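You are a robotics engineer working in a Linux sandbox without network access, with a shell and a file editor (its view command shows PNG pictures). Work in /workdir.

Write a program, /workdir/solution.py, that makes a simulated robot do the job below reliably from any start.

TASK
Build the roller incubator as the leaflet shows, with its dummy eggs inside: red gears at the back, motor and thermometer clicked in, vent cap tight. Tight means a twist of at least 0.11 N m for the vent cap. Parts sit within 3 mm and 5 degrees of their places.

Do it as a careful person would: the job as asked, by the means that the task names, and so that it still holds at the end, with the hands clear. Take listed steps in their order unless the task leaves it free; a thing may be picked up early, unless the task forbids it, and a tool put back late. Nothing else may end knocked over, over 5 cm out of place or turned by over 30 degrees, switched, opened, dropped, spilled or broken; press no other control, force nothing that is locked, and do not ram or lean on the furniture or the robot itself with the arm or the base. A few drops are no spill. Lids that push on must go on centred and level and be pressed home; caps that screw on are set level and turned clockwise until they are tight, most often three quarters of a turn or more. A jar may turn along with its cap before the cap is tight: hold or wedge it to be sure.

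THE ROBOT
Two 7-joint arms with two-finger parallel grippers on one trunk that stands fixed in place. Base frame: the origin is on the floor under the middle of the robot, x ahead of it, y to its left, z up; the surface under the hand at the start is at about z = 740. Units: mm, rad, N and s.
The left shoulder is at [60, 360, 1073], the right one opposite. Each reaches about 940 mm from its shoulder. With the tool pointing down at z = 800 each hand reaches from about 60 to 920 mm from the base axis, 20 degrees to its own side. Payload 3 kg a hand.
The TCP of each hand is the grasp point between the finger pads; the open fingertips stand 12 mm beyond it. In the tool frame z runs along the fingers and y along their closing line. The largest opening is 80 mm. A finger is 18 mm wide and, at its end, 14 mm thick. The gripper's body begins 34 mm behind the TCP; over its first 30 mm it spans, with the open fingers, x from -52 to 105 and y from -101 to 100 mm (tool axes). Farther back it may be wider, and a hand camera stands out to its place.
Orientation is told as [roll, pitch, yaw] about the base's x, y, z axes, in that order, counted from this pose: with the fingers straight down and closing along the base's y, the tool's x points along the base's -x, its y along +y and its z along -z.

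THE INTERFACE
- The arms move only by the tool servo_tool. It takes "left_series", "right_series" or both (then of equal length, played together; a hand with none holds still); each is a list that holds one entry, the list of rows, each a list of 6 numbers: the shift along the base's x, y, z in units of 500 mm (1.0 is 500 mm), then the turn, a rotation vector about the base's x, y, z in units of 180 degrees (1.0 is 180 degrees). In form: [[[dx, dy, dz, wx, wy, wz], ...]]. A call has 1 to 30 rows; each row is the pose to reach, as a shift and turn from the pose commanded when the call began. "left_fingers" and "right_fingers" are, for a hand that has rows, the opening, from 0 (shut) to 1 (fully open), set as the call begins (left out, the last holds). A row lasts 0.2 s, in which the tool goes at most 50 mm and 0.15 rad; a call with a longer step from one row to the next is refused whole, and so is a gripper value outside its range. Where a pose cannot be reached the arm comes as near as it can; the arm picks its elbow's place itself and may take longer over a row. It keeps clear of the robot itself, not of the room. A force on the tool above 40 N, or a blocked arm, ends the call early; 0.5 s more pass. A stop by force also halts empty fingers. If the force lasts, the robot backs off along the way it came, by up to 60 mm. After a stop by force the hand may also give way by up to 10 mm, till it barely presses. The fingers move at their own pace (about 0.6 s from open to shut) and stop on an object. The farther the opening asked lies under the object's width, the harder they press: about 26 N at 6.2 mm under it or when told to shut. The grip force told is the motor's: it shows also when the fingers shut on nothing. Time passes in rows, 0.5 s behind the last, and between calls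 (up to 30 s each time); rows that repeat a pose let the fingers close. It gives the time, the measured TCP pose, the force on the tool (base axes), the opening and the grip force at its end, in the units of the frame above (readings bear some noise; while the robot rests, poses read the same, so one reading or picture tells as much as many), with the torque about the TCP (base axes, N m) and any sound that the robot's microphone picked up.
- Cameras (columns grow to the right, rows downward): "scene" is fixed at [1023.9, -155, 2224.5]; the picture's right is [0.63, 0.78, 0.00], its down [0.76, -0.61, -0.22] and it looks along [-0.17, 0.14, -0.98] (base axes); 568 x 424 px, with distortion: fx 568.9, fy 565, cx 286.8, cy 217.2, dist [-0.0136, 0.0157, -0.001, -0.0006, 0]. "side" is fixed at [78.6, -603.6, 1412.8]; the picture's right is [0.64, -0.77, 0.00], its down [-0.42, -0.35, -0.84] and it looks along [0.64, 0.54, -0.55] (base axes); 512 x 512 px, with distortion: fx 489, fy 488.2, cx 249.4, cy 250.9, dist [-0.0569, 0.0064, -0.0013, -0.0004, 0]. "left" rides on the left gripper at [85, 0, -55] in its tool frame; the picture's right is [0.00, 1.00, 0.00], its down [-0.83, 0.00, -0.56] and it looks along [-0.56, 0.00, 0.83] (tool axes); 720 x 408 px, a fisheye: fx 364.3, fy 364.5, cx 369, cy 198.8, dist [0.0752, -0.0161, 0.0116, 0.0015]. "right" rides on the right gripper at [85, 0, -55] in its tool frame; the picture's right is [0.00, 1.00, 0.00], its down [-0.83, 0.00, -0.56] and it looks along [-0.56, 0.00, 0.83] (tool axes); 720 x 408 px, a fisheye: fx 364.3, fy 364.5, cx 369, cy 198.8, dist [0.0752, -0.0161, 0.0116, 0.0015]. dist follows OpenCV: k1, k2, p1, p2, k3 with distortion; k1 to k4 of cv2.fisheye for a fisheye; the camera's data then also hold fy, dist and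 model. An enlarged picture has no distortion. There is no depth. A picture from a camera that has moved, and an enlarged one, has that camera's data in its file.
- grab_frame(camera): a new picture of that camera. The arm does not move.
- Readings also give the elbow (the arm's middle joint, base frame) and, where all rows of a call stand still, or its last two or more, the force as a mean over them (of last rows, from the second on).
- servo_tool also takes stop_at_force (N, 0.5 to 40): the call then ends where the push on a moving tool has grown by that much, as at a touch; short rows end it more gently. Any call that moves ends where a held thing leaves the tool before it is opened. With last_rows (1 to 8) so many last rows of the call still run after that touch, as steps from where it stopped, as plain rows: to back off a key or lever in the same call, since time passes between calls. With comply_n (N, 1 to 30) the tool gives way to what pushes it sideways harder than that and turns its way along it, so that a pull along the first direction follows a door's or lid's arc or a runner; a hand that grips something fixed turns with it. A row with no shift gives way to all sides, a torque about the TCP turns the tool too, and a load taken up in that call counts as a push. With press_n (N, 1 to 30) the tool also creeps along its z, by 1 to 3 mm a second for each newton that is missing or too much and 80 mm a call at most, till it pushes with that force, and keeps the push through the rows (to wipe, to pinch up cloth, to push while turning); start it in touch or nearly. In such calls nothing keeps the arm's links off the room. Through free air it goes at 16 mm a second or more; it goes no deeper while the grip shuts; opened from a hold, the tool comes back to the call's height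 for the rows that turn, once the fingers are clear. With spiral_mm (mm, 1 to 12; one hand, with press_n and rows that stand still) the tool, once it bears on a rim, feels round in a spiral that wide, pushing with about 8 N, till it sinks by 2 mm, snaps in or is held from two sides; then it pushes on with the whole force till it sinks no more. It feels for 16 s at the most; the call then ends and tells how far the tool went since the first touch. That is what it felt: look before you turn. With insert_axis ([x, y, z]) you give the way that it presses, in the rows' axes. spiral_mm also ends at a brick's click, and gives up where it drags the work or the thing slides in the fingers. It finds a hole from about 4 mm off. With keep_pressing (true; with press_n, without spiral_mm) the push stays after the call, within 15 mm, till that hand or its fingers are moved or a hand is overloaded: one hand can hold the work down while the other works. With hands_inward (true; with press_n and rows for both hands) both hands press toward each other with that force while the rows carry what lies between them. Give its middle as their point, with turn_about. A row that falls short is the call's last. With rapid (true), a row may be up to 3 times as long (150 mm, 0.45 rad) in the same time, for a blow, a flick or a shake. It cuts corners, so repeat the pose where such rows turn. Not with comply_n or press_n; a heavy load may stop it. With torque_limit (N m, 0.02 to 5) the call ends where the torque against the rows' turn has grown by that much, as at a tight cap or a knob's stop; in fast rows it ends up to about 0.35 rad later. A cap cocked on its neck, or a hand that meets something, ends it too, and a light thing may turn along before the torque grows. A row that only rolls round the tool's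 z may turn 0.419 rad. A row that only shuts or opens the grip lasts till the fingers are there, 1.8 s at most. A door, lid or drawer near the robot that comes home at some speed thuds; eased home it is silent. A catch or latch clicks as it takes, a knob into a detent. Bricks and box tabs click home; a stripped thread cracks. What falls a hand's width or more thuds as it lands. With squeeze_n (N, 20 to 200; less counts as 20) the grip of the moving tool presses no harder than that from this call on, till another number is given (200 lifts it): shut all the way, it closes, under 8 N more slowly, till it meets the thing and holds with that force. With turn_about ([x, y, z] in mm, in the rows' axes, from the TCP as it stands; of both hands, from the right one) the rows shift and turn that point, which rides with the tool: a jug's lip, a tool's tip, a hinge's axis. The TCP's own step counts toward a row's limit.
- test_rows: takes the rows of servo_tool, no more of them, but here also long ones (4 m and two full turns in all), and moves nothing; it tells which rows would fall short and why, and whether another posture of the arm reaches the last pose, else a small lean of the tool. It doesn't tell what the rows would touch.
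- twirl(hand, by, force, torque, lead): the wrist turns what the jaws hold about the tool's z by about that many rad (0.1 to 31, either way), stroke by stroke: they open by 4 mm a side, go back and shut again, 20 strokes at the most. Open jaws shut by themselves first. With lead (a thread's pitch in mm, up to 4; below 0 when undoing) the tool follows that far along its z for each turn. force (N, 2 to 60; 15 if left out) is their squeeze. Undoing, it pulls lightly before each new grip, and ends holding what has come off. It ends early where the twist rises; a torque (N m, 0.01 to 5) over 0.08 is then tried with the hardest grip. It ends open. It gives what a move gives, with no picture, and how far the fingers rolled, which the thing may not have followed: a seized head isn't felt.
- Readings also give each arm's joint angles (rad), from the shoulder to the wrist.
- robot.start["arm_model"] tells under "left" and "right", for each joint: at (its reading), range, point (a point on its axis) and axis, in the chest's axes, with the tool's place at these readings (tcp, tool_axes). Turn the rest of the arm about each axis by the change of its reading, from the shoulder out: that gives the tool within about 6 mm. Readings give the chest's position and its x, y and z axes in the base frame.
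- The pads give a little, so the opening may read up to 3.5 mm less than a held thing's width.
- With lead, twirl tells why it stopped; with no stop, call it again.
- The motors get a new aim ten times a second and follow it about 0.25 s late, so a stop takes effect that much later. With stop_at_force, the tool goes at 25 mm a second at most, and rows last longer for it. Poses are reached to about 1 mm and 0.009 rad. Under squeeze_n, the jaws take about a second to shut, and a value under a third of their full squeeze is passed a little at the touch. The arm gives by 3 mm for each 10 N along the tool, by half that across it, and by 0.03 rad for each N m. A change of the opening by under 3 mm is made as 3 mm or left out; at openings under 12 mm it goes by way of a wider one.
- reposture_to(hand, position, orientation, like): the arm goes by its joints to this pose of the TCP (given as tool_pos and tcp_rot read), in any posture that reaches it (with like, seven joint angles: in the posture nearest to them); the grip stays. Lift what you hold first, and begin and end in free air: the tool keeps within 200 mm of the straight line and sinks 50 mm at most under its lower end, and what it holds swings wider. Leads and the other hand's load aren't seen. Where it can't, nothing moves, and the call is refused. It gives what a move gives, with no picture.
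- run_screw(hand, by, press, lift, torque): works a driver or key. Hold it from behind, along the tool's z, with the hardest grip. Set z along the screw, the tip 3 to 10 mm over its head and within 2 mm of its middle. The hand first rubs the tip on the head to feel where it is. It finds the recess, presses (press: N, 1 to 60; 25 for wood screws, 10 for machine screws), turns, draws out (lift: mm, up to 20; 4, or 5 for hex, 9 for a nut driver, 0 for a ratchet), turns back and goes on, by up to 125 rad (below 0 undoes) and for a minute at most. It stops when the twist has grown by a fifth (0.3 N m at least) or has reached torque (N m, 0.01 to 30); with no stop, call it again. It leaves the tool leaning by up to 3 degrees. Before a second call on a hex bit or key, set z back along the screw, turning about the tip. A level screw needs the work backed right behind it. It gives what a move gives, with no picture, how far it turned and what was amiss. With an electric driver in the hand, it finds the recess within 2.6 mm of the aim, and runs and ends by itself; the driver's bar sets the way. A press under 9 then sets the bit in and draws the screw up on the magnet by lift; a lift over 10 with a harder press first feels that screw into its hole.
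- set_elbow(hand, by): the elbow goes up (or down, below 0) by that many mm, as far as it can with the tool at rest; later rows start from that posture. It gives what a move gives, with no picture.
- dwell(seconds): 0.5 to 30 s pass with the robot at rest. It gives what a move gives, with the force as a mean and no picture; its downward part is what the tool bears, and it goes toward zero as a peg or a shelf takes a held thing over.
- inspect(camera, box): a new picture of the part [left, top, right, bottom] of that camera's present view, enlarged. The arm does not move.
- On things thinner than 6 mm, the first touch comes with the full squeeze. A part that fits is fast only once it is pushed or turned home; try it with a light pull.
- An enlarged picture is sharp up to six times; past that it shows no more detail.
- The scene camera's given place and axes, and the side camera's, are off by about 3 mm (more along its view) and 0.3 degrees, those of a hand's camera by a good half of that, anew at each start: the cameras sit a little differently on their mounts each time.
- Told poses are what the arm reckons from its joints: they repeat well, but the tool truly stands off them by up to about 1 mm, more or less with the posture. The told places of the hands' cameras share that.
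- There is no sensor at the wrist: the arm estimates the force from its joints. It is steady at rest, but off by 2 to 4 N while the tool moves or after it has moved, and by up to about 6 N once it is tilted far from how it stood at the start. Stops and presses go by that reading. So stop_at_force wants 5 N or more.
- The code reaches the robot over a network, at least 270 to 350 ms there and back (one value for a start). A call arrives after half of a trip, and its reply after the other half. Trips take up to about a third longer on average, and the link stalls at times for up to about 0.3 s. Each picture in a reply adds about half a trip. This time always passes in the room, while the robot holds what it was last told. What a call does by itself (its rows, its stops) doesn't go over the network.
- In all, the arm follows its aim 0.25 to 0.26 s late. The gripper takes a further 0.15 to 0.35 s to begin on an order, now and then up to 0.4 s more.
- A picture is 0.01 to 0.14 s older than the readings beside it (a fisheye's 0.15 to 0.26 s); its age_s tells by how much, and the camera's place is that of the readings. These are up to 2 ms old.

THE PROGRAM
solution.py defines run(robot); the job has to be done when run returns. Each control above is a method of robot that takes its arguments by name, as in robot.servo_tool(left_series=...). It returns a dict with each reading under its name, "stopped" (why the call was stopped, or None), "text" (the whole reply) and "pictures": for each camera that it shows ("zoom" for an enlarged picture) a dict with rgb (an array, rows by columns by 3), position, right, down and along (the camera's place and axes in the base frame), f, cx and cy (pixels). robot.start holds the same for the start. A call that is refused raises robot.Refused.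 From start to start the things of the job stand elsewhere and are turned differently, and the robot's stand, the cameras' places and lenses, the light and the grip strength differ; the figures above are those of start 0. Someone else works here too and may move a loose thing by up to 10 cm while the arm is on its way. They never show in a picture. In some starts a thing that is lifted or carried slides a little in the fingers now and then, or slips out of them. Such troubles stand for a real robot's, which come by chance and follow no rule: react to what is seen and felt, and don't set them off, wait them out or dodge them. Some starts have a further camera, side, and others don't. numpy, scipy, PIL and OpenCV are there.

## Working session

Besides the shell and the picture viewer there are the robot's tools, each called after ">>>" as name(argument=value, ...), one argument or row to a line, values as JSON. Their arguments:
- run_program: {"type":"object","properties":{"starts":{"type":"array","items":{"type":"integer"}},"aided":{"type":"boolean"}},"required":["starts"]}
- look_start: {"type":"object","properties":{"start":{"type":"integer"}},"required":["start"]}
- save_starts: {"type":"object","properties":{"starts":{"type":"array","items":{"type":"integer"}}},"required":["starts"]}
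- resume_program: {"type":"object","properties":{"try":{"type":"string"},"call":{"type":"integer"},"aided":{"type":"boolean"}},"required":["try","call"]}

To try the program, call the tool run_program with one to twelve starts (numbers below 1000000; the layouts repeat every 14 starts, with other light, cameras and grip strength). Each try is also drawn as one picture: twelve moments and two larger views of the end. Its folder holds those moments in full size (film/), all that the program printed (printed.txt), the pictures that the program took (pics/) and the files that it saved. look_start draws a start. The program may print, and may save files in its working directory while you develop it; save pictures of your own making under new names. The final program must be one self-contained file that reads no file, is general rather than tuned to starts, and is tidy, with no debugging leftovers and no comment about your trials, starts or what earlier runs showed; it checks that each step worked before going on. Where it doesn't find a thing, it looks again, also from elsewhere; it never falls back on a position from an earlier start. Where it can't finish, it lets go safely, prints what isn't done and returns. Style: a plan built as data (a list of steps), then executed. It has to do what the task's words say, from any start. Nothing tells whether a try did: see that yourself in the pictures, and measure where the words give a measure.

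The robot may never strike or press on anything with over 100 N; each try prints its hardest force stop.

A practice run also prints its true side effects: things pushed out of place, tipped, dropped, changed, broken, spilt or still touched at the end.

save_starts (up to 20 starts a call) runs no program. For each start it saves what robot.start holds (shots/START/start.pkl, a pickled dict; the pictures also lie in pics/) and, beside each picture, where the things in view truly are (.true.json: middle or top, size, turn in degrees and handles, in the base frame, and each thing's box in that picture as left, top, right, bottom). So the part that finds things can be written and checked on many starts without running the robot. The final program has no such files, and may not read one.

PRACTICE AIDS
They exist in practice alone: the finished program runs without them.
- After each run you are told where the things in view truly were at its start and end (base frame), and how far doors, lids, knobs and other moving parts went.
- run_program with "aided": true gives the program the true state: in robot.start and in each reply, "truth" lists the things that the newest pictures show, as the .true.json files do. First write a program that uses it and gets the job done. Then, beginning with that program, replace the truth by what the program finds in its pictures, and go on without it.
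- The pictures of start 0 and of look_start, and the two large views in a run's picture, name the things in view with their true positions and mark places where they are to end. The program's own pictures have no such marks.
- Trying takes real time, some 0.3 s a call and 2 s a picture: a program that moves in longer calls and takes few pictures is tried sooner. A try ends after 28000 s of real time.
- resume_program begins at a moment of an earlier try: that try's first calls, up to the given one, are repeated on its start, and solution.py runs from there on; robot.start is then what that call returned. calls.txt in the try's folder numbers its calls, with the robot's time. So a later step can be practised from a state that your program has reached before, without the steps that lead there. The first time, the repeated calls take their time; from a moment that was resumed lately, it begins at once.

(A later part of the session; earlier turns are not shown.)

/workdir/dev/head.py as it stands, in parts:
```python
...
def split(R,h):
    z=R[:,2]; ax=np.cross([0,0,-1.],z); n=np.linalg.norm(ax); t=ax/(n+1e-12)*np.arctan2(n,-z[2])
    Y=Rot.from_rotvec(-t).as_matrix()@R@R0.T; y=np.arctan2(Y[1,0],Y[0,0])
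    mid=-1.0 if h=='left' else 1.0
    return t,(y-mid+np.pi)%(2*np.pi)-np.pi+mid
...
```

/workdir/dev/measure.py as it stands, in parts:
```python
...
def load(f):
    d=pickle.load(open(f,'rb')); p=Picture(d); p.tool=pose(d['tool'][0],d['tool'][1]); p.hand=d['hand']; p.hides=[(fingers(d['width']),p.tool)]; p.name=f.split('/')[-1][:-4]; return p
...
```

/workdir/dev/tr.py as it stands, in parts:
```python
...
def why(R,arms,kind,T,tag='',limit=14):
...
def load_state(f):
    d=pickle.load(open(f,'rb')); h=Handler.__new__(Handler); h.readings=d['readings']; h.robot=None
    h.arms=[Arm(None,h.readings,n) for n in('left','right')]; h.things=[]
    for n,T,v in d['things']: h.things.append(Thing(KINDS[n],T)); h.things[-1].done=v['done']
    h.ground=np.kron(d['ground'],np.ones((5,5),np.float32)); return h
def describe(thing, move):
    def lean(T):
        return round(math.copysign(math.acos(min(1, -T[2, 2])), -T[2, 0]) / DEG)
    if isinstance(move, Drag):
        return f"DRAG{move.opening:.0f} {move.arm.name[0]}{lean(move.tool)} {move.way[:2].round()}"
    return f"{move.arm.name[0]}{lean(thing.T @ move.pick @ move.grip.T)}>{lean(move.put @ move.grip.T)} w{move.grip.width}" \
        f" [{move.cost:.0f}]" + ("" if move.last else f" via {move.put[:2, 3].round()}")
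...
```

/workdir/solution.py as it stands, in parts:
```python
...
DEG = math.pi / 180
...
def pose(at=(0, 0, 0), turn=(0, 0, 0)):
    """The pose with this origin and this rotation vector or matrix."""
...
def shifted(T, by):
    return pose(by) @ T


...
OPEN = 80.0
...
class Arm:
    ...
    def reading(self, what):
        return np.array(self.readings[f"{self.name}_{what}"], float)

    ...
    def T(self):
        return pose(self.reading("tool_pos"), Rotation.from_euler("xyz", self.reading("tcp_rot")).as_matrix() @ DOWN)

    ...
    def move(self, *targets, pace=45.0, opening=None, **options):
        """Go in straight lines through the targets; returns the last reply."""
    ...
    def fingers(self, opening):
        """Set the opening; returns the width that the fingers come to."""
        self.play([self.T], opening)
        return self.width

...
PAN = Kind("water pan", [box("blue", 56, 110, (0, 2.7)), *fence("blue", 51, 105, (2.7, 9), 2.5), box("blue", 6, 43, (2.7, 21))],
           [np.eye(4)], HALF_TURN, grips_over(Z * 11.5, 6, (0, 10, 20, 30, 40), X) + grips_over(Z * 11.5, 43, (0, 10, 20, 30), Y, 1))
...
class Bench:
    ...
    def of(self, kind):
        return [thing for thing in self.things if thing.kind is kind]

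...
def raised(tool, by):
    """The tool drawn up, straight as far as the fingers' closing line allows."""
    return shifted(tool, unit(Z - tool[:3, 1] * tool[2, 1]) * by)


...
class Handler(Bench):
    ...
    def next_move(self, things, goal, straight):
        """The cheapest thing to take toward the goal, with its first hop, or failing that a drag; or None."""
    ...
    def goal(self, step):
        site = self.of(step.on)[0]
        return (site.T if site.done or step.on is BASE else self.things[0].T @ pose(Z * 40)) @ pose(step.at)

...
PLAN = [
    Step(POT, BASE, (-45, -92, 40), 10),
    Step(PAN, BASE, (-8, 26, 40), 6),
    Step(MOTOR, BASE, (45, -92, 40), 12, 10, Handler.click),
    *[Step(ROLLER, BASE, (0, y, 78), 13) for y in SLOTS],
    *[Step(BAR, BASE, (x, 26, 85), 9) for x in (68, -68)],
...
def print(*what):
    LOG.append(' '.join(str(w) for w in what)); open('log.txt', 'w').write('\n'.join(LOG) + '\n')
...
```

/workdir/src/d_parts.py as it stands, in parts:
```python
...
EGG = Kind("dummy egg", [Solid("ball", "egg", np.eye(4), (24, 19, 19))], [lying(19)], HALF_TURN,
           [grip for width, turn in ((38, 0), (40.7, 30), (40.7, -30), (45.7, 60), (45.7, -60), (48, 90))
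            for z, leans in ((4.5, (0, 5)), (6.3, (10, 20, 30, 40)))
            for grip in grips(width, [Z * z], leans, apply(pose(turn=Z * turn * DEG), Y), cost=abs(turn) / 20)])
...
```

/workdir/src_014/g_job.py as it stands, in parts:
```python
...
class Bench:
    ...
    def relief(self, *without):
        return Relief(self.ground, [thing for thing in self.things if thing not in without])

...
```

```bash
cd /workdir && cat src/g_bench.py dev/wrap.py dev/tr.py
```

```text
# ---------------------------------------------------------------- moving about and looking

HOVER = 70.0
PLAIN, SURE, LIKELY = 0.7, 0.62, 0.5
SEARCH_LOW, SEARCH_HIGH = np.array([520, -680]), np.array([1080, 780])
SLANTED, STEEP = (5, 15, -5, -15, -25), (30, 20)


class Bench:
    """The robot, and what it knows of the things on the table."""

    def __init__(self, robot):
        self.robot, self.readings = robot, dict(robot.start)
        self.arms = [Arm(robot, self.readings, name) for name in ("left", "right")]
        self.things, self.ground = [], np.full(MAP_HIGH - MAP_LOW, TABLE + 120, np.float32)
        self.sides = itertools.cycle((45, 70, 30))

    def of(self, kind):
        return [thing for thing in self.things if thing.kind is kind]

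    def bodies(self, *without):
        return [thing.body for thing in self.things if thing not in without]

    def relief(self, *without):
        return Relief(self.ground, [thing for thing in self.things if thing not in without])

    def park(self, arm):
        place = tool_pose((480, arm.side * 400, 1100))
        if not arm.at(place):
            self.glide(arm, place)

    def travel(self, arm, target, load=None, opening=None):
        """Park the other arm, and take this one to the target."""
        for other in self.arms:
            if other is not arm:
                self.park(other)
        self.glide(arm, target, load, opening)

    def glide(self, arm, target, load=None, opening=None):
        """Go to the target over all that is in the way; a load (a held thing) is carried no higher than need be."""
        start, relief = arm.T, self.relief(load)
        points = np.vstack([HAND, finger_points(0, 40)])
        lowest = TABLE + min(165, 60 + gap(start, target)[0] / 2)
        if load:
            points, lowest = np.vstack([HAND, finger_points(arm.width), apply(load.hold.T, skin(load.kind, 8))]), TABLE
        ways = []
        for pull in (0, 60, 120, 180):
            bends = [shifted(T, -Z * T[2, 3]) for T in (start, *[shifted(T, -X * pull) for T in (start, target) if pull], target)]
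            legs = [arm.between(A, B, 20) for A, B in zip(bends, bends[1:])]
            path, ends = np.array([bends[0]] + sum(legs, [])), np.cumsum([len(leg) for leg in legs])
            need = np.maximum(20 - relief.clearance(path, points, 14), lowest)
            slope = np.linspace(start[2, 3], min(start[2, 3], target[2, 3]) if load else target[2, 3], len(path))
            height, corners = 0, []
            for i, T in enumerate(path):
                if i in ends or (i and need[i:i + 2].max() > height):
                    corners.append(shifted(T, Z * max(height, slope[i])))
                if need[i:i + 2].max() > height:
                    height = need[i:i + 6].max() if load else need.max()
                    corners.append(shifted(T, Z * max(height, slope[i])))
            path[:, 2, 3] = np.maximum(height, slope)
            ways.append((height + pull * (2 if load else 0.5) + 30 * np.isinf(arm.postures(path)[0]).sum(), corners))
        arm.go(*min(ways, key=lambda way: way[0])[1], target, opening=opening)

    def look(self, arm):
        picture = Picture(self.robot.grab_frame(camera=arm.name)["pictures"][arm.name], [(finger_shadow(arm.width), arm.T)])
        picture.tool, picture.arm = arm.T, arm
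        picture.T = arm.camera(picture, arm.mount)
        return picture

    def view(self, arm, point, distance, sides, pitches=SLANTED):
        """A picture of the point from this far off, from the first of these sides and pitches (degrees) that is in reach."""
        heading, relief = math.atan2(*(point - arm.shoulder)[1::-1]), self.relief()
        for far, side, pitch in itertools.product(distance + np.arange(0, 240, 30), sides, pitches):
            T = tool_pose((0, 0, 0), heading + side * DEG, pitch * DEG)
            T[:3, 3] = point - apply(T, CAMERA_AT + CAMERA_ALONG * far)
            if np.isfinite(relief.effort(arm, shifted(T, -Z * 15)[None])[0]) and arm.reaches(T) \
                    and relief.clearance(T[None], finger_points(0, 40), 14)[0] > 20:
                try:
                    self.travel(arm, T, opening=OPEN)
                except Trouble as trouble:
                    print(f"Looking from short of the place meant, as {trouble}.")
                return [self.look(arm)]
        return []

    def close_views(self, kind, T):
        """Pictures of a thing's place from both sides, not the same as last time, and from above."""
        point, far = middle(kind, T), 140 + 1.3 * np.linalg.norm(kind.solids[0].half[:2])
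        arm, side = min(self.arms, key=lambda arm: np.linalg.norm(point - arm.shoulder)), next(self.sides)
        return self.view(arm, point, far, [-side]) + self.view(arm, point, far, [side]) \
            + self.view(arm, point, far + 30, (60, 0, 100, -60, -100, 130, -130), STEEP)

    def overview(self):
        """Pictures of the whole table from above."""
        pictures = []
        for arm in self.arms:
            for x, y, opening in ((690, 430, OPEN), (660, 200, 0)):
                self.travel(arm, tool_pose((x, arm.side * y, 1080), 0, 10 * DEG), opening=opening)
                pictures.append(self.look(arm))
        return pictures

    def search(self, pictures, kind, others, low=SEARCH_LOW, high=SEARCH_HIGH):
        """Sightings of a kind of thing on the bare table."""
        bare, large = Relief(self.ground, []), kind.solids[0].half.max() > 85
        return sightings(pictures, kind, low, high, others, lambda T: large or bare.above(middle(kind, T), 45) > -20)

    def leads(self, pictures, thing):
        """Poses worth a closer look for the thing: good sightings, then spots that nothing explains, then poor sightings."""
        kind, others, bare = loaded(thing.kind), self.bodies(thing), Relief(self.ground, [])
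        found = self.search(pictures, kind, others)[:3]
        odd = [pose(spot) @ kind.rests[0] for spot in odd_spots(pictures, SEARCH_LOW, SEARCH_HIGH, others)
               if bare.above(spot, 45) > -5 and bare.room[cells(spot)] > 15]
        note("leads", [(round(s.score, 2), s.T[:2, 3].round()) for s in found], [T[:2, 3] for T in odd])
        return [s.T for s in found if s.score > PLAIN] + odd[:3] + [s.T for s in found if 0.3 < s.score <= PLAIN]

    def survey(self):
        """Find the base, gauge the cameras on it, then find everything else."""
        for _ in range(2):
            pictures = self.overview()
            found = sightings(pictures, BASE, SEARCH_LOW, SEARCH_HIGH, count=2)
            if found and found[0].score > 0.4:
                break
        else:
            raise Trouble("the incubator's base is not to be seen")
        centre = apply(found[0].T, Z * 50)
        for arm in self.arms[::-1]:
            pictures += [p for side, far in ((-55, 300), (0, 220), (55, 300)) for p in self.view(arm, centre, far, [side])]
        base = calibrate(self.arms, pictures, found[0].T)
        note("base", round(base.score, 2), base.T[:3, 3])
        self.things = [Thing(BASE, base.T)]
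        self.ground = ground_map(pictures, self.things)
        doubtful = []
        for kind in (COVER, RACK, CRADLE, PAN, POT, CAP, BAR, BAR, MOTOR, STAND, THERMOMETER):
            found = self.search(pictures, loaded(kind), self.bodies())
            note(kind.name, [(round(s.score, 2), s.T[:2, 3].round()) for s in found[:2]])
            thing = Thing(kind, found[0].T if found else base.T)
            self.things.append(thing)
            if not found or found[0].score < PLAIN:
                if kind.seats:
                    pictures += self.find(thing, [s.T for s in found[:3]])
                else:
                    doubtful.append(thing)
            for part, seat in kind.seats:
                turns = [thing.T @ seat @ turn for turn in HALF_TURN]
                fits = [refine(best_views(pictures, part, T), part, T, SEATED, self.bodies(), coarse=1.5) for T in turns]
                self.things.append(Thing(part, max(fits, key=lambda s: s.score).T))
        for thing in doubtful:
            self.find(thing, self.leads(pictures, thing))
        self.ground = ground_map(pictures, self.things)

    def spot(self, thing, lead):
        """Look closely round a pose; returns the best sighting of the thing there, and the pictures."""
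        kind, others = loaded(thing.kind), self.bodies(thing)
        point = middle(kind, lead)
        pictures, low, high = self.close_views(kind, lead), point[:2] - 130, point[:2] + 130
        found = self.search(pictures, kind, others, low, high) + [refine(pictures, kind, lead, ON_TABLE, others)]
        if max(s.score for s in found) < 0.75 and kind.grips:
            askew = [refine(pictures, kind, shifted(s.T, Z * up), ANYHOW, others, coarse=4)
                     for s in distinct(kind, found, 4) for up in (0, 5)]
            highest = self.relief(thing).height[cells(grid(low, high, 3))].max() - TABLE
            askew += sightings_askew(pictures, kind, low, high, others, min(highest, 135))
            note("  flat", [(round(s.score, 2), s.T[:3, 3].round()) for s in distinct(kind, found, 2)], "askew", [(round(s.score, 2), s.T[:3, 3].round()) for s in distinct(kind, askew, 2)])
            found += [Sighting(s.score - 0.06, s.T) for s in askew]
        return max(found, key=lambda s: s.score), pictures

    def find(self, thing, leads):
        """Look closely at the leads, then wherever else the whole table hints at the thing; returns the pictures."""
        def all_leads():
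            yield from leads
            for _ in range(2):
                yield from self.leads(self.overview(), thing)

        best, pictures = LIKELY, []
        for lead in all_leads():
            seen, views = self.spot(thing, lead)
            note("find", thing.kind.name, round(seen.score, 2), middle(thing.kind, seen.T), seen.T[:3, 2])
            if seen.score > best:
                best, thing.T, pictures = seen.score, seen.T, views
                note("  truth", thing)
            if best > SURE:
                break
        if not pictures:
            raise Trouble(f"the {thing.kind.name} is not to be found")
        return pictures

    def still_there(self, arm, thing):
        """Take the thing's place afresh from this hand's camera; False if it is not where it was believed."""
        before = thing.T
        seen = refine([self.look(arm)], thing.kind, before, ON_TABLE, self.bodies(thing))
        far, turn = difference(thing.kind, seen.T, before)
        note("  sees", thing.kind.name, round(seen.score, 2), seen.T[:3, 3] - before[:3, 3], round(turn / DEG, 1))
        if seen.score > 0.55:
            thing.T = seen.T
            return far < 4 and (turn < 4 * DEG or thing.kind is EGG)
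        if thing.confirmed is before:
            return True
        self.find(thing, [before])
        if difference(thing.kind, thing.T, before)[0] < 3:
            thing.confirmed = thing.T
        return False


import pickle, time, traceback, os
np.set_printoptions(precision=1, suppress=True, linewidth=200)
KINDS = {k.name: k for k in (POT, PAN, MOTOR, ROLLER, BAR, EGG, COVER, THERMOMETER, CAP, BASE, RACK, CRADLE, STAND)}
RESUME = None
INJECT = {}
DROPPED = set()
import builtins
LOG = []
def print(*what):
    LOG.append(' '.join(str(w) for w in what)); open('log.txt', 'w').write('\n'.join(LOG) + '\n')
class Counting:
    def __init__(self, robot):
        self.robot, self.start, self.Refused, self.n, self.looks, self.h = robot, robot.start, robot.Refused, 0, {}, None
    def __getattr__(self, name):
        def call(**k):
            held = [t for t in self.h.things if t.hold] if self.h else []
            if INJECT and name == 'servo_tool' and held and 'stop_at_force' not in k and 'press_n' not in k and not any('fingers' in q for q in k):
                t = held[0]; hold = t.hold
                if not hasattr(hold, 'fate'):
                    hold.calls = 0; hold.fate = RNG.choice([0, 1], p=[0.3, 0.7]) if RNG.random() < INJECT.get(t.kind.name.split()[-1], 0) and t.kind not in DROPPED else -1
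                hold.calls += 1
                if hold.fate == hold.calls - 1:
                    key = [q for q in k if 'series' in q][0]; rows = k[key][0]; hand = key.split('_')[0]; DROPPED.add(t.kind)
                    m = len(rows) if hold.fate == 0 else RNG.integers(1, min(len(rows), 5) + 1) if RNG.random() < 0.6 else RNG.integers(1, len(rows) + 1)
                    self.robot.servo_tool(**{key: [rows[:m]]}); w = self.h.readings[hand + '_width']
                    self.robot.servo_tool(**{key: [[[0] * 6]], hand + '_fingers': min(1, (w + 12) / 80)})
                    r = dict(self.robot.servo_tool(**{key: [[[0] * 6]], hand + '_fingers': 0})); self.n += 3
                    print('INJECT', t.kind.name, self.n, np.array(r[hand + '_tool_pos']), r[hand + '_width'], 'thud' in r['text']); r['stopped'] = 'the held thing left the tool'
                    return r
            self.n += 1
            r = getattr(self.robot, name)(**k)
            for line in r['text'].split('\n'):
                if not line.startswith(('left', 'right', 'chest', 'time', 'stop', 'fingers rolled', 'strokes')) and name != 'grab_frame' and line.strip(): print(f'      #{self.n} {name}:', line[:200])
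            if r.get('stopped') and 'as much as was asked' not in r['stopped']: print(f'      #{self.n} {name} stopped:', r['stopped'].split(';')[0][:200], [np.array(r[a + '_tool_pos']) for a in ('left', 'right')])
            if name == 'grab_frame' and self.h:
                self.truth = r.get('truth')
                self.looks[self.n] = dict(hand=k['camera'], state=state(self.h), truth=r.get('truth'))
            return r
        return call
def state(h):
    return dict(things=[(t.kind.name, t.T, dict(done=t.done, held=t.hold.T if t.hold else None)) for t in h.things], mounts=[a.mount for a in h.arms],
                readings={k: v for k, v in h.readings.items() if k not in ('pictures', 'truth', 'text')})
def restore(h, d):
    h.readings.update(d['readings']); h.things = []
    for n, T, v in d['things']:
        h.things.append(Thing(KINDS[n], T)); vars(h.things[-1]).update(v)
    for a, m in zip(h.arms, d['mounts']): a.mount = m
    if 'ground' in d: h.ground = np.kron(d['ground'], np.ones((5, 5), np.float32))
def describe(thing, move):
    def lean(T):
        return round(math.copysign(math.acos(min(1, -T[2, 2])), -T[2, 0]) / DEG)
    if isinstance(move, Drag):
        return f"DRAG{move.opening:.0f} {move.arm.name[0]}{lean(move.tool)} {move.way[:2].round()}"
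    return f"{move.arm.name[0]}{lean(thing.T @ move.pick @ move.grip.T)}>{lean(move.put @ move.grip.T)} w{move.grip.width}" \
        f" [{move.cost:.0f}]" + ("" if move.last else f" via {move.put[:2, 3].round()}")
def note(*what):
    if what[0] in ('move', 'early'): what = (what[0], what[1].kind.name, describe(*what[1:]))
    if what[0].strip() == 'truth':
        t = what[1]; P = apply(t.T, skin(t.kind, 3)); L = apply(inv(t.T), P); c = apply(t.T, (L.min(0) + L.max(0)) / 2)
        O = [o for o in C.truth or () if t.kind.name.split()[-1] == o['name'].split()[-1]]
        if not O: return
        o = min(O, key=lambda o: np.linalg.norm(c - o['centre'])); what = ('   TRUE-est', o['centre'] - c, 'yaw', o['yaw'], 'tilt', o.get('tilt'))
    print(f'{C.n:4d}', *what)
def run(robot):
    global C, RNG
    RNG = np.random.default_rng(int(robot.start['pictures']['scene']['rgb'].sum()) if 'scene' in robot.start.get('pictures', {}) else 0)
    C = Counting(robot); first = -2; t0 = time.time()
    if RESUME:
        d = pickle.load(open(RESUME, 'rb')); C.start = dict(d['readings']); C.n = d['n']; first = d['next']
    h = C.h = Handler(C)
    if RESUME: restore(h, d)
    try:
        for k in range(first, len(PLAN)):
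            pickle.dump(dict(state(h), ground=h.ground[::5, ::5], n=C.n, next=k), open(f'state{k}.pkl', 'wb'))
            print(f'== {k} call {C.n} t={h.readings["time"]:.0f} real={time.time()-t0:.0f}')
            h.survey() if k == -2 else h.fetch_early(PLAN) if k == -1 else h.fit(PLAN[k])
        h.stand_down()
        print('ALL DONE', C.n, round(h.readings['time']), round(time.time() - t0))
    except Exception:
        print(traceback.format_exc(limit=-3)); print('FAILED', k, C.n, repr(__import__('sys').exc_info()[1])[:150])
    builtins.print('\n'.join(l[:110] for l in LOG if 'Trying' in l and 'left the tool' not in l or 'INJECT' in l)[-700:]); builtins.print(LOG[-1])
    pickle.dump(C.looks, open('looks.pkl', 'wb'))
import json,pickle,glob,time,sys
exec(''.join(open(f).read() for f in sorted(glob.glob('/workdir/src/*.py'))))
np.set_printoptions(precision=2,suppress=True,linewidth=200)
def true_things(t):
    out=[]
    for o in t:
        c=np.array(o['centre'],float); y=o['yaw']*DEG; n=o['name']; tl=o.get('tilt',0); g=np.r_[c[:2],TABLE]
        if 'pan' in n: out.append((PAN,pose(g,Z*(y+math.pi/2))))
        if 'pot' in n: out.append((POT,pose(g)))
        if 'bar' in n: out.append((BAR,pose(g,Z*(y+math.pi/2))))
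        if 'dummy' in n: out.append((EGG,pose(c,Z*(y+math.pi/2))))
        if 'roller' in n and 'rack' not in n: out.append((ROLLER,pose(c,Z*(y+math.pi/2))))
        if 'cover' in n: out.append((COVER,pose(g,Z*(y+math.pi/2))))
        if 'motor' in n: out.append((MOTOR,pose(g,Z*(y+math.pi/2))@lying(17,X*90*DEG,24)))
        if 'vent cap' in n: out.append((CAP,pose(g)))
        if 'stem' in n and tl>170: out.append((THERMOMETER,pose(g)@THERMOMETER.rests[0]))
        if 'stand' in n: out.append((STAND,pose(g)))
    return out
def truth(s):
    seen={}
    for f in glob.glob(f'/workdir/shots/{s%14}/pics/*.true.json')+glob.glob(f'/workdir/shots/{s%14+14}/pics/*.true.json'):
        t=json.load(open(f)); t=t if isinstance(t,list) else t['things']
        for o in t: seen[(o['name'],tuple(np.round(np.array(o['centre'])/4)))]=o
    out=[]
    for o in seen.values():
        if not any(q['name']==o['name'] and np.linalg.norm(np.subtract(q['centre'],o['centre']))<8 for q in out): out.append(o)
    return out
def survey(s):
    d=pickle.load(open(f'/workdir/shots/{s}/start.pkl','rb')); arms=[Arm(None,d,h) for h in('left','right')]; P=[]
    for q in pickle.load(open(f'/workdir/runs/010_start{s}/survey.pkl','rb')):
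        p=Picture(q,[(finger_shadow(q['width']),q['tool'])]); p.tool=q['tool']; p.arm=arms[q['hand']=='right']; p.tag=q['tag']; P.append(p)
    return arms,P
def draw(p,bodies,k=2,step=2,cols=((255,0,255),(0,255,255),(0,255,0))):
    im=cv2.resize(p.rgb[:,:,::-1],None,fx=k,fy=k,interpolation=cv2.INTER_CUBIC)
    for i,(S,T) in enumerate(bodies):
        e=outline(p,S,T,step,[b for b in bodies if b[1] is not T])
        for u,v in p.project(apply(T,e.points)): cv2.circle(im,(int(((u+.5)*k-.5)*16),int(((v+.5)*k-.5)*16)),12,cols[0],-1,cv2.LINE_AA,4)
    return im
BASE_Y={9:-5,11:-5,3:95,7:95,8:145}
def true_world(s):
    t=truth(s); W=[Thing(BASE,pose((763,BASE_Y.get(s%14,45),TABLE)))]+[Thing(k,T) for k,T in true_things(t)]
    for o in t:
        if 'stem' in o['name'] and o['tilt']<170:
            W.append(Thing(THERMOMETER,pose((*o['centre'][:2],o['centre'][2]-16),Z*{0:1.95,1:-1.05}[s%14])@lying(16,X*90*DEG,-7.5)))
    for part,holder in((ROLLER,RACK),(EGG,CRADLE)):
        Q=[w for w in W if w.kind is part]; c=np.array([w.T[:3,3] for w in Q]); d=c[c[:,1].argmax()]-c[c[:,1].argmin()]
        H=pose((*c.mean(0)[:2],TABLE),Z*math.atan2(-d[0],d[1])); W.append(Thing(holder,H))
        for i,w in enumerate(sorted(Q,key=lambda w:w.T[1,3])): w.T=H@holder.seats[i][1]@HALF_TURN[part is ROLLER and i==1]
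    return W
def true_ground(s):
    import os
    if os.path.exists(f'/workdir/runs/010_start{s}'):
        arms,P=survey(s); return ground_map(P,true_world(s))
    g=np.full(MAP_HIGH-MAP_LOW,TALL,np.float32); y=BASE_Y.get(s%14,45)+780
    g[:,y-675:y+690]=np.nan; g[255:,y-610:y+625]=TABLE; g[670:,y-190:y+240]=np.minimum(TALL,TABLE+30+4*np.arange(180))[:,None]
    return g
GOALS=[(POT,(-45,-92,40)),(PAN,(-8,26,40)),(MOTOR,(45,-92,40))]+[(ROLLER,(0,y,78)) for y in SLOTS]+[(BAR,(68,26,85)),(BAR,(-68,26,85))]+[(EGG,p) for p in((-30.5,70,99.8),(24.3,26,99.8),(-30.5,-18,99.8))]+[(COVER,(0,0,40)),(THERMOMETER,(0,-92,138)),(CAP,(0,92,134))]
def why(R,arms,kind,T,tag='',limit=14):
    tools=(T@np.array(kind.turns)@np.array([g.T for g in kind.grips])[:,None]); out=[]
    for gi,g in enumerate(kind.grips):
        for t in tools[gi]:
            if abs(t[2,1])>0.2 or t[2,2]>-math.cos(STEEPEST): continue
            f=R.clearance(t[None],finger_points(g.width,2.5),2)[0]; h=R.clearance(t[None],HAND,5)[0]
            for a in arms:
                c,q,el,wr=a.postures(t[None]); L=R.above(np.array([t[:3,3]-207*t[:3,2],wr[0],(2*wr[0]+el[0])/3]),45).min()-75
                d=np.linalg.norm(wr[0]-a.shoulder)
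                out.append((int(f<=1)+int(h<=3)+int(L<0)+int(not np.isfinite(c[0])),d,f"{a.name[0]} g{gi} at{g.T[:3,3].round()} lean{math.copysign(math.acos(min(1,-t[2,2])),-t[2,0])/DEG:.0f} yaw{a.lean_and_yaw(t)[1]/DEG:.0f} fing{f:.1f} hand{h:.1f} link{L:.0f} ik{c[0]:.1f} d{d:.0f} q7 {q[0,6]:.1f}"))
    print(tag,kind.name,T[:3,3]); [print('   ',o[2]) for o in sorted(out,key=lambda o:o[0]+max(o[1]-712,0)/30)[:limit]]
def setup(s,done=0):
    d=pickle.load(open(f'/workdir/shots/{s}/start.pkl','rb')); arms=[Arm(None,d,h) for h in('left','right')]
    W=true_world(s)
    for kind,p in GOALS[:done]:
        w=[w for w in W if w.kind is kind and not w.done][0]; w.T=W[0].T@pose(p); w.done=True
    return arms,W,true_ground(s)
KINDS = {k.name: k for k in (POT, PAN, MOTOR, ROLLER, BAR, EGG, COVER, THERMOMETER, CAP, BASE, RACK, CRADLE, STAND)}
_looks={}
def shot(run,n):
    "picture of call n of a run, with the things as believed then"
    run=glob.glob(f'/workdir/runs/{run}*')[0]
    if run not in _looks: _looks[run]=pickle.load(open(run+'/looks.pkl','rb'))
    L=_looks[run][n]; d=L['state']; arms=[Arm(None,d['readings'],h) for h in('left','right')]
    for a,m in zip(arms,d['mounts']): a.mount=m
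    a=arms[L['hand']=='right']; F=sorted((f[:-4] for f in glob.glob(run+'/pics/*.png') if '/000_' not in f),key=lambda f:int(f.split('/')[-1].split('_')[0])); f=F[len(F)-len(_looks[run])+list(_looks[run]).index(n)]
    data=json.load(open(f+'.json')); data['rgb']=cv2.imread(f+'.png')[:,:,::-1]
    p=Picture(data,[(finger_shadow(a.width),a.T)]); p.tool,p.arm=a.T,a; p.T=a.camera(p,a.mount); W=[]
    for k,T,v in d['things']: W.append(Thing(KINDS[k],T)); vars(W[-1]).update(v)
    p.truth=L.get('truth'); return p,W
def run_survey(run):
    "a run's survey pictures, calibrated, and the base's pose"
    shot(run,min(pickle.load(open(glob.glob(f'/workdir/runs/{run}*')[0]+'/looks.pkl','rb')))); L=_looks[glob.glob(f'/workdir/runs/{run}*')[0]]
    ns=[n for n in L if not L[n]['state']['things']]; P=[shot(run,n)[0] for n in ns]
    arms=[Arm(None,L[ns[0]]['state']['readings'],h) for h in('left','right')]
    for p in P: p.arm=arms[p.arm.name=='right']
    base=calibrate(arms,P,sightings(P[:4],BASE,SEARCH_LOW,SEARCH_HIGH,count=2)[0].T)
    return arms,P,base.T
def mapim(h):
    im=cv2.applyColorMap(np.uint8(np.clip((np.nan_to_num(h,nan=TABLE)-TABLE)/280,0,1)**.5*255),cv2.COLORMAP_TURBO); im[np.isnan(h)]=255
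    return np.ascontiguousarray(im[::-2,::-2])
def load_state(f):
    d=pickle.load(open(f,'rb')); h=Handler.__new__(Handler); h.readings=d['readings']; h.robot=None
    h.arms=[Arm(None,h.readings,n) for n in('left','right')]; h.things=[]
    for n,T,v in d['things']: h.things.append(Thing(KINDS[n],T)); h.things[-1].done=v['done']
    h.ground=np.kron(d['ground'],np.ones((5,5),np.float32)); return h
def describe(thing, move):
    def lean(T):
        return round(math.copysign(math.acos(min(1, -T[2, 2])), -T[2, 0]) / DEG)
    if isinstance(move, Drag):
        return f"DRAG{move.opening:.0f} {move.arm.name[0]}{lean(move.tool)} {move.way[:2].round()}"
    return f"{move.arm.name[0]}{lean(thing.T @ move.pick @ move.grip.T)}>{lean(move.put @ move.grip.T)} w{move.grip.width}" \
        f" [{move.cost:.0f}]" + ("" if move.last else f" via {move.put[:2, 3].round()}")
def note(*w): pass
```

```bash
cd /workdir && grep -n "" runs/019_start17/log.txt | sed -n '1,200p' | cut -c1-170 | grep -n -i -A14 "move water pan" | head -70; ls runs/019_start17 runs/019_start25
```

```text
42:42:  86 move water pan l0>0 w6 [3]
43-43:  89   sees water pan 0.77 [ 1.4  0.2 -0. ] 0.1
44-44:  93   grip False [-0.1  0.2 -0.2] 5.3 6 [ 0.8  0.3 -0.9]
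45-45:      #96 servo_tool stopped: stopped in row 4 (left hand): the held thing left the tool [array([738.8, 455.6, 873.7]), array([ 480.3, -399.7, 1100. ])]
46-46:Trying again, as the left arm was stopped: stopped in row 4 (left hand): the held thing left the tool; the commanded pose is now the measured one.
47-47: 107   flat [(0.74, array([740., 457., 740.])), (0.54, array([774., 459., 740.]))] askew [(0.77, array([740., 457., 741.])), (0.76, array([740., 456., 750.]))]
48-48: 107 find water pan 0.74 [739.9 456.5 741.4] [ 0. -0.  1.]
49-49: 107    TRUE-est [-0.9  0.5 -0.6] yaw -175.0 tilt 0
50:50: 107 move water pan l10>10 w6 [3]
51-51: 109   sees water pan 0.78 [-0.   0.4  0. ] 0.1
52-52: 113   grip False [ 0.3  0.1 -0.6] 5.3 6 [0.6 0.3 1.4]
53-53:INJECT water pan 118 [739.9 457.1 875.4] 0.0 False
54-54:Trying again, as the left arm was stopped: the held thing left the tool.
55-55: 130   flat [(0.73, array([738., 459., 740.])), (0.46, array([706., 456., 740.]))] askew [(0.79, array([739., 458., 751.])), (0.78, array([738., 458., 742.]))]
56-56: 130 find water pan 0.73 [738.4 458.6 741.5] [-0. -0.  1.]
57-57: 130    TRUE-est [-0.4 -0.6 -0.6] yaw -174.0 tilt 0
58:58: 130 move water pan l10>10 w6 [3]
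59-59: 132   sees water pan 0.78 [ 1.1 -0.3  0. ] 0.1
60-60: 136   grip False [-0.1 -0.  -0.3] 5.3 6 [ 0.9  2.  -0.2]
61-61: 141   in hand 361 0.69 [0. 0. 0.] 0.0
62-62: 141    TRUE-est [ 0.4  1.8 -0.1] yaw 90.0 tilt 0
63-63: 141   site 0.48 [ 0.  -0.3  0.6]
64-64: 143   set [ 0.2 -0.4 -0.7] [-0.2 -0.9  2.4] 5.3
65-65: 148   left 0.36 [-3.3  1.2  0. ] [-0.4  0.3 -1.5]
66-66: 148    TRUE-est [18.  -0.7  0.5] yaw 87.0 tilt 179
67-67: 154   left 0.43 [-3.9 -0.7  4.8] [ -3.1 -10.   -0.5]
68-68: 154    TRUE-est [18.  -0.7  0.5] yaw 87.0 tilt 180
69-69:Trying again, as the water pan does not sit right.
70-70: 161   flat [(0.47, array([750., 118., 780.]))] askew [(0.76, array([773., 119., 800.])), (0.63, array([767., 121., 806.]))]
71-71: 161 find water pan 0.7 [773.  119.3 798.7] [-0.  0. -1.]
72-72: 161    TRUE-est [0.  0.6 1.4] yaw 87.0 tilt 180
runs/019_start17:
calls.txt
film.png
log.txt
looks.pkl
printed.txt
solution.py
state-1.pkl
state-2.pkl
state0.pkl
state1.pkl

runs/019_start25:
calls.txt
film.png
log.txt
looks.pkl
printed.txt
solution.py
state-1.pkl
state-2.pkl
state0.pkl
state1.pkl
```

```bash
cd /workdir && sed -n '130,152p' runs/019_start17/calls.txt | cut -c1-260; echo; sed -n '92,110p' runs/019_start25/calls.txt | cut -c1-260
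```

```text
130 387.3 s grab_frame
131 410.0 s servo_tool
132 410.4 s grab_frame
133 412.3 s servo_tool
134 413.8 s servo_tool
135 415.8 s servo_tool
136 417.5 s servo_tool
137 417.8 s grab_frame
138 419.7 s servo_tool
139 425.2 s servo_tool
140 426.9 s servo_tool
141 427.2 s grab_frame
142 428.8 s servo_tool
143 430.5 s servo_tool
144 432.0 s servo_tool
145 433.6 s servo_tool
146 435.1 s servo_tool
147 436.8 s servo_tool
148 437.1 s grab_frame
149 441.3 s servo_tool
150 441.7 s grab_frame
151 446.4 s servo_tool
152 446.7 s grab_frame

92 261.8 s servo_tool
93 263.4 s servo_tool
94 263.8 s grab_frame
95 265.6 s servo_tool
96 271.0 s servo_tool
97 276.2 s servo_tool
98 276.5 s grab_frame
99 278.0 s servo_tool
100 279.7 s servo_tool
101 281.3 s servo_tool
102 282.9 s servo_tool
103 284.4 s servo_tool
104 286.2 s servo_tool
105 286.5 s grab_frame
106 290.4 s servo_tool
107 290.7 s grab_frame
108 295.3 s servo_tool
109 295.6 s grab_frame
110 300.6 s servo_tool
```

```bash
cd /workdir && cat > dev/x_pan.py <<'EOF'

import pickle
np.set_printoptions(precision=1, suppress=True, linewidth=200)
def note(*a): pass
def run(robot):
    d = pickle.load(open('/workdir/runs/019_start17/state1.pkl', 'rb'))
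    R = dict(d['readings']); R.update(robot.start)
    arm = Arm(robot, R, 'left')
    def tell(tag):
        r = robot.grab_frame(camera='left')
        print(tag, arm.T[:3, 3], arm.reading('tcp_rot') / DEG, arm.width, arm.reading('force'), [(o['centre'], o['yaw'], o.get('tilt')) for o in r['truth'] if 'pan' in o['name']])
    tell('start')
    arm.fingers(26); tell('open')
    arm.move(raised(arm.T, 25), pace=12); tell('raised')
    arm.move(shifted(arm.T, Z * 45)); tell('up')
    arm.fingers(OPEN); tell('wide')
EOF
cat src/*.py dev/x_pan.py > solution.py; python3 - <<'EOF'
exec(open('/workdir/dev/tr.py').read())
h=load_state('runs/019_start17/state1.pkl')
t=h.of(PAN)[0]; t.T=pose((738.4,458.6,740),Z*(-174+90)*DEG)
m=h.next_move([t],h.goal(PLAN[1]),False)[1]
print(describe(t,m),m.pick_play,m.put_play,m.grip.T)
EOF
```

```text
l10>10 w6 [3] 10.0 10.0 [[ 0.   -1.    0.    0.  ]
 [-0.98 -0.    0.17  0.  ]
 [-0.17 -0.   -0.98 24.88]
 [ 0.    0.    0.    1.  ]]
```

>>> resume_program(
  try="019_start17",
  call=143,
  aided=true,
)

```text
start 17: the program ran to its end; ended at 440 s after 9 calls; force stops 0; side effects: none; picture: runs/020_start17/film.png
truly, at the start (base frame, mm): water pan middle [737.0, 455.0, 750.0], turned -175.0 degrees; wick pot middle [755.0, -357.0, 763.0], turned -107.0 degrees; egg roller middle [832.0, -129.0, 764.0], turned -93.0 degrees; egg roller middle [830.0, -173.0, 764.0], turned -93.0 degrees; egg roller middle [828.0, -218.0, 764.0], turned -93.0 degrees; egg roller middle [827.0, -261.0, 764.0], turned -93.0 degrees; keeper bar middle [615.0, 186.0, 746.0], turned 92.0 degrees; keeper bar middle [620.0, -215.0, 746.0], turned -97.0 degrees; dummy egg middle [696.0, -134.0, 765.0], turned -87.0 degrees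; dummy egg middle [700.0, -194.0, 765.0], turned -87.0 degrees; dummy egg middle [703.0, -254.0, 765.0], turned -87.0 degrees; incubator cover middle [950.0, 484.0, 797.0], turned 178.0 degrees; turning motor middle [943.0, -373.0, 757.0], turned 43.0 degrees; vent cap middle [751.0, 319.0, 747.0], turned -22.0 degrees; stem thermometer middle [626.0, 335.0, 760.0], turned -88.0 degrees; egg cradle middle [700.0, -194.0, 745.0], turned -87.0 degrees
truly, at the end (base frame, mm): water pan middle [755.0, 122.0, 790.0], turned 90.0 degrees; wick pot middle [718.0, 4.0, 803.0], turned -110.0 degrees; egg roller middle [832.0, -129.0, 764.0], turned -93.0 degrees; egg roller middle [830.0, -173.0, 764.0], turned -93.0 degrees; egg roller middle [828.0, -218.0, 764.0], turned -93.0 degrees; egg roller middle [827.0, -261.0, 764.0], turned -93.0 degrees; keeper bar middle [615.0, 186.0, 746.0], turned 92.0 degrees; keeper bar middle [620.0, -215.0, 746.0], turned -97.0 degrees; dummy egg middle [696.0, -134.0, 765.0], turned -87.0 degrees; dummy egg middle [700.0, -194.0, 765.0], turned -87.0 degrees; dummy egg middle [703.0, -254.0, 765.0], turned -87.0 degrees; incubator cover middle [933.0, 480.0, 797.0], turned 178.0 degrees; turning motor middle [874.0, -373.0, 757.0], turned 43.0 degrees; vent cap middle [751.0, 319.0, 747.0], turned -22.0 degrees; stem thermometer middle [626.0, 335.0, 760.0], turned -88.0 degrees; thermometer stand middle [683.0, 372.0, 756.0], turned -90.0 degrees
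start [755.3 120.  804.4] [  0.1 -10.1 -90.1] 5.3 [-0.2 -0.9  2.4] [([756.0, 122.0, 791.0], 90.0, 0)]
open [755.5 120.3 804.4] [  0.1 -10.1 -90.1] 26.2 [ 0.3  0.1 -1.1] [([755.0, 122.0, 790.0], 90.0, 0)]
raised [754.8 120.5 826.7] [ -0.3  -9.9 -90. ] 26.2 [ 0.1 -0.1 -0.6] [([755.0, 122.0, 790.0], 90.0, 0)]
up [755.4 120.6 872. ] [ -0.2  -9.9 -90. ] 26.2 [-1.  -0.1 -1.6] [([755.0, 122.0, 790.0], 90.0, 0)]
wide [755.4 120.6 871.9] [ -0.2  -9.9 -90. ] 80.0 [-1.1 -0.2 -1.7] [([755.0, 122.0, 790.0], 90.0, 0)]
```

```bash
cd /workdir && cat > solution.py <<'EOF'
import numpy as np
def run(robot):
    print({k: v for k, v in robot.start.items() if k.startswith('left_') and 'joint' not in k}, robot.start.get('text', '')[-300:])
    for c in ('left', 'scene'):
        r = robot.grab_frame(camera=c)
        print([(o['centre'], o['yaw'], o.get('tilt')) for o in r['truth'] if 'pan' in o['name']])
EOF
```

```text
(no output)
```

>>> resume_program(
  try="019_start17",
  call=145,
  aided=true,
)

```text
start 17: the program ran to its end; ended at 435 s after 2 calls; force stops 0; side effects: inc pan is still touched; picture: runs/021_start17/film.png
truly, at the start (base frame, mm): water pan middle [737.0, 455.0, 750.0], turned -175.0 degrees; wick pot middle [755.0, -357.0, 763.0], turned -107.0 degrees; egg roller middle [832.0, -129.0, 764.0], turned -93.0 degrees; egg roller middle [830.0, -173.0, 764.0], turned -93.0 degrees; egg roller middle [828.0, -218.0, 764.0], turned -93.0 degrees; egg roller middle [827.0, -261.0, 764.0], turned -93.0 degrees; keeper bar middle [615.0, 186.0, 746.0], turned 92.0 degrees; keeper bar middle [620.0, -215.0, 746.0], turned -97.0 degrees; dummy egg middle [696.0, -134.0, 765.0], turned -87.0 degrees; dummy egg middle [700.0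, -194.0, 765.0], turned -87.0 degrees; dummy egg middle [703.0, -254.0, 765.0], turned -87.0 degrees; incubator cover middle [950.0, 484.0, 797.0], turned 178.0 degrees; turning motor middle [943.0, -373.0, 757.0], turned 43.0 degrees; vent cap middle [751.0, 319.0, 747.0], turned -22.0 degrees; stem thermometer middle [626.0, 335.0, 760.0], turned -88.0 degrees; egg cradle middle [700.0, -194.0, 745.0], turned -87.0 degrees
truly, at the end (base frame, mm): water pan middle [755.0, 122.0, 814.0], turned 90.0 degrees; wick pot middle [718.0, 4.0, 803.0], turned -110.0 degrees; egg roller middle [832.0, -129.0, 764.0], turned -93.0 degrees; egg roller middle [830.0, -173.0, 764.0], turned -93.0 degrees; egg roller middle [828.0, -218.0, 764.0], turned -93.0 degrees; egg roller middle [827.0, -261.0, 764.0], turned -93.0 degrees; keeper bar middle [615.0, 186.0, 746.0], turned 92.0 degrees; keeper bar middle [620.0, -215.0, 746.0], turned -97.0 degrees; dummy egg middle [696.0, -134.0, 765.0], turned -87.0 degrees; dummy egg middle [700.0, -194.0, 765.0], turned -87.0 degrees; dummy egg middle [703.0, -254.0, 765.0], turned -87.0 degrees; incubator cover middle [933.0, 480.0, 797.0], turned 178.0 degrees; turning motor middle [874.0, -373.0, 757.0], turned 43.0 degrees; vent cap middle [751.0, 319.0, 747.0], turned -22.0 degrees; stem thermometer middle [626.0, 335.0, 760.0], turned -88.0 degrees; thermometer stand middle [683.0, 372.0, 756.0], turned -90.0 degrees
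{'left_tool_pos': [755.0, 120.6, 827.0], 'left_tcp_rot': [-0.005, -0.173, -1.571], 'left_force': [2.9, -1.3, -0.3], 'left_torque': [0.23, 0.35, -0.07], 'left_width': 22.8, 'left_grasp_force': 0.0, 'left_elbow': [331.2, 244.1, 1214.1]} h: 79.8
right_grasp_force: 0.1
right_joint angles: [-0.131, -0.403, 0.035, 2.412, 0.014, 1.134, -0.11]
right_elbow: [13.1, -351.0, 1396.0]
left joints allow a turn about the tool's z of: [2.618, -3.84]
chest position: [0.2, 0.1, 1073.2]
chest axes: [[1.0, 0.0, 0.0], [0.0, 1.0, 0.0], [0.0, 0.0, 1.0]]
[([755.0, 122.0, 815.0], 90.0, 0)]
[([755.0, 122.0, 814.0], 90.0, 0)]
```

```bash
cd /workdir && export OMP_NUM_THREADS=1 OPENBLAS_NUM_THREADS=1 && tail -32 runs/019_start21/log.txt | cut -c1-190; for s in 0 1 6 15; do tail -1 runs/016_start$s/log.txt; done
```

```text
 262 move dummy egg r-30>-30 w38 [5]
 265   sees dummy egg 0.86 [ 0.3  0.2 -0. ] 0.7
 269   grip False [-0.  -0.6 -0.1] 36.6 38 [-1.4  1.2 -1.6]
 275   in hand 39 0.62 [0. 0. 0.] 0.0
 275    TRUE-est [-0.2  0.4 -0.7] yaw 91.0 tilt 90
 275   site 0.25 [ 0.1 -1.6  0.1]
 277   set [-0.1 -0.3 -0. ] [-1.4  0.7  3.3] 36.6
 282   left 0.83 [-0.7 -1.1  0. ] [-0.   0.   0.1]
 282    TRUE-est [-1.6 -0.1 -0.7] yaw 91.0 tilt 90
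== 11 call 282 t=666 real=726
 282 move dummy egg r20>20 w40.7 [5]
 285   sees dummy egg 0.8 [-0.4 -0.3 -0. ] 1.5
 289   grip False [ 0.2 -0.1  0.3] 39.4 40.7 [-1.5  1.1  1.9]
INJECT dummy egg 294 [706.5 -66.7 871.7] 0.0 False
Trying again, as the right arm was stopped: the held thing left the tool.
 305   flat [(0.62, array([709., -58., 759.])), (0.54, array([712., -62., 759.]))] askew [(0.74, array([709., -59., 762.])), (0.61, array([707., -61., 766.]))]
 305 find dummy egg 0.68 [708.7 -59.  762.3] [-0.   0.4 -0.9]
 305    TRUE-est [ 0.3  0.  -0.3] yaw -89.0 tilt 94
 312   flat [(0.75, array([709., -59., 762.])), (0.49, array([708., -61., 759.]))] askew [(0.75, array([709., -59., 763.])), (0.54, array([708., -63., 774.]))]
 312 find dummy egg 0.75 [708.7 -59.2 762.3] [-0.   0.3 -0.9]
 312    TRUE-est [ 0.3  0.2 -0.3] yaw -89.0 tilt 94
 320 find dummy egg 0.77 [708.8 -59.2 762.3] [-0.   0.3 -0.9]
 320    TRUE-est [ 0.2  0.2 -0.3] yaw -89.0 tilt 94
Traceback (most recent call last):
  File "solution.py", line 1759, in run
    h.survey() if k == -2 else h.fetch_early(PLAN) if k == -1 else h.fit(PLAN[k])
                                                                   ~~~~~^^^^^^^^^
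  File "solution.py", line 1617, in fit
    raise Trouble(f"there is no way to bring the {step.kind.name}")
<run_path>.Trouble: there is no way to bring the dummy egg

FAILED 11 320 Trouble('there is no way to bring the dummy egg')
ALL DONE 389 934 944
ALL DONE 406 957 962
ALL DONE 404 993 1035
ALL DONE 450 1101 1116
```

```bash
cd /workdir && export OMP_NUM_THREADS=1 OPENBLAS_NUM_THREADS=1 && python3 - <<'EOF'
exec(open('/workdir/dev/tr.py').read())
import os
f=max(glob.glob('runs/019_start21/state*.pkl'),key=lambda f:int(f.split('state')[-1][:-4])); print(f)
h=load_state(f); L=pickle.load(open('runs/019_start21/looks.pkl','rb')); d=L[max(L)]['state']
for t,(n,T,v) in zip(h.things,d['things']): t.T=T; t.done=v['done']; print(n,T[:3,3],T[:3,0],t.done)
print([o for o in L[max(L)]['truth'] if 'dummy' in o['name']])
e=min([t for t in h.of(EGG) if not t.done],key=lambda t:abs(t.T[1,3]+59))
why(h.relief(e),h.arms,EGG,e.T)
EOF
```

```text
runs/019_start21/state11.pkl
base [763.02  95.13 739.91] [ 1. -0. -0.] False
incubator cover [929.5  506.86 740.  ] [-0.38  0.92 -0.  ] False
roller rack [ 840.89 -205.29  739.98] [-1.    0.09 -0.  ] False
egg roller [762.63  99.25 817.91] [ 1.   -0.01 -0.01] True
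egg roller [763.57  55.75 817.87] [ 1.   -0.   -0.01] True
egg roller [762.37 185.5  817.92] [ 1. -0.  0.] True
egg roller [764.09 141.97 817.89] [ 1.  0. -0.] True
egg cradle [ 696.72 -158.56  740.  ] [-1.    0.08 -0.  ] False
dummy egg [708.74 -59.25 762.3 ] [ 1.   -0.   -0.05] False
dummy egg [787.41 121.49 839.63] [-1.  0.  0.] True
dummy egg [731.85 164.06 839.74] [-1. -0.  0.] True
water pan [755.34 121.87 780.07] [1. 0. 0.] True
wick pot [718.81   3.5  779.86] [ 1. -0.  0.] True
vent cap [613.66 128.09 740.  ] [ 1.    0.02 -0.  ] False
keeper bar [830.78 121.14 824.92] [-1. -0. -0.] True
keeper bar [694.68 121.31 824.9 ] [-1.    0.01  0.  ] True
turning motor [807.97   3.11 779.91] [ 1. -0. -0.] True
thermometer stand [683.06 372.16 740.01] [1.   0.01 0.  ] False
stem thermometer [765.73 348.28 753.01] [ 1.   -0.02  0.  ] False
[{'name': 'dummy egg', 'centre': [709.0, -59.0, 762.0], 'size': [38.0, 38.0, 48.0], 'yaw': -89.0, 'tilt': 94, 'foot_top_z': [735.0, 789.0]}, {'name': 'dummy egg', 'centre': [788.0, 121.0, 840.0], 'size': [38.0, 38.0, 48.0], 'yaw': -90.0, 'tilt': 90, 'foot_top_z': [820.0, 859.0]}, {'name': 'dummy egg', 'centre': [731.0, 165.0, 839.0], 'size': [38.0, 38.0, 48.0], 'yaw': 91.0, 'tilt': 90, 'foot_top_z': [820.0, 858.0]}]
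 dummy egg [708.74 -59.25 762.3 ]
```

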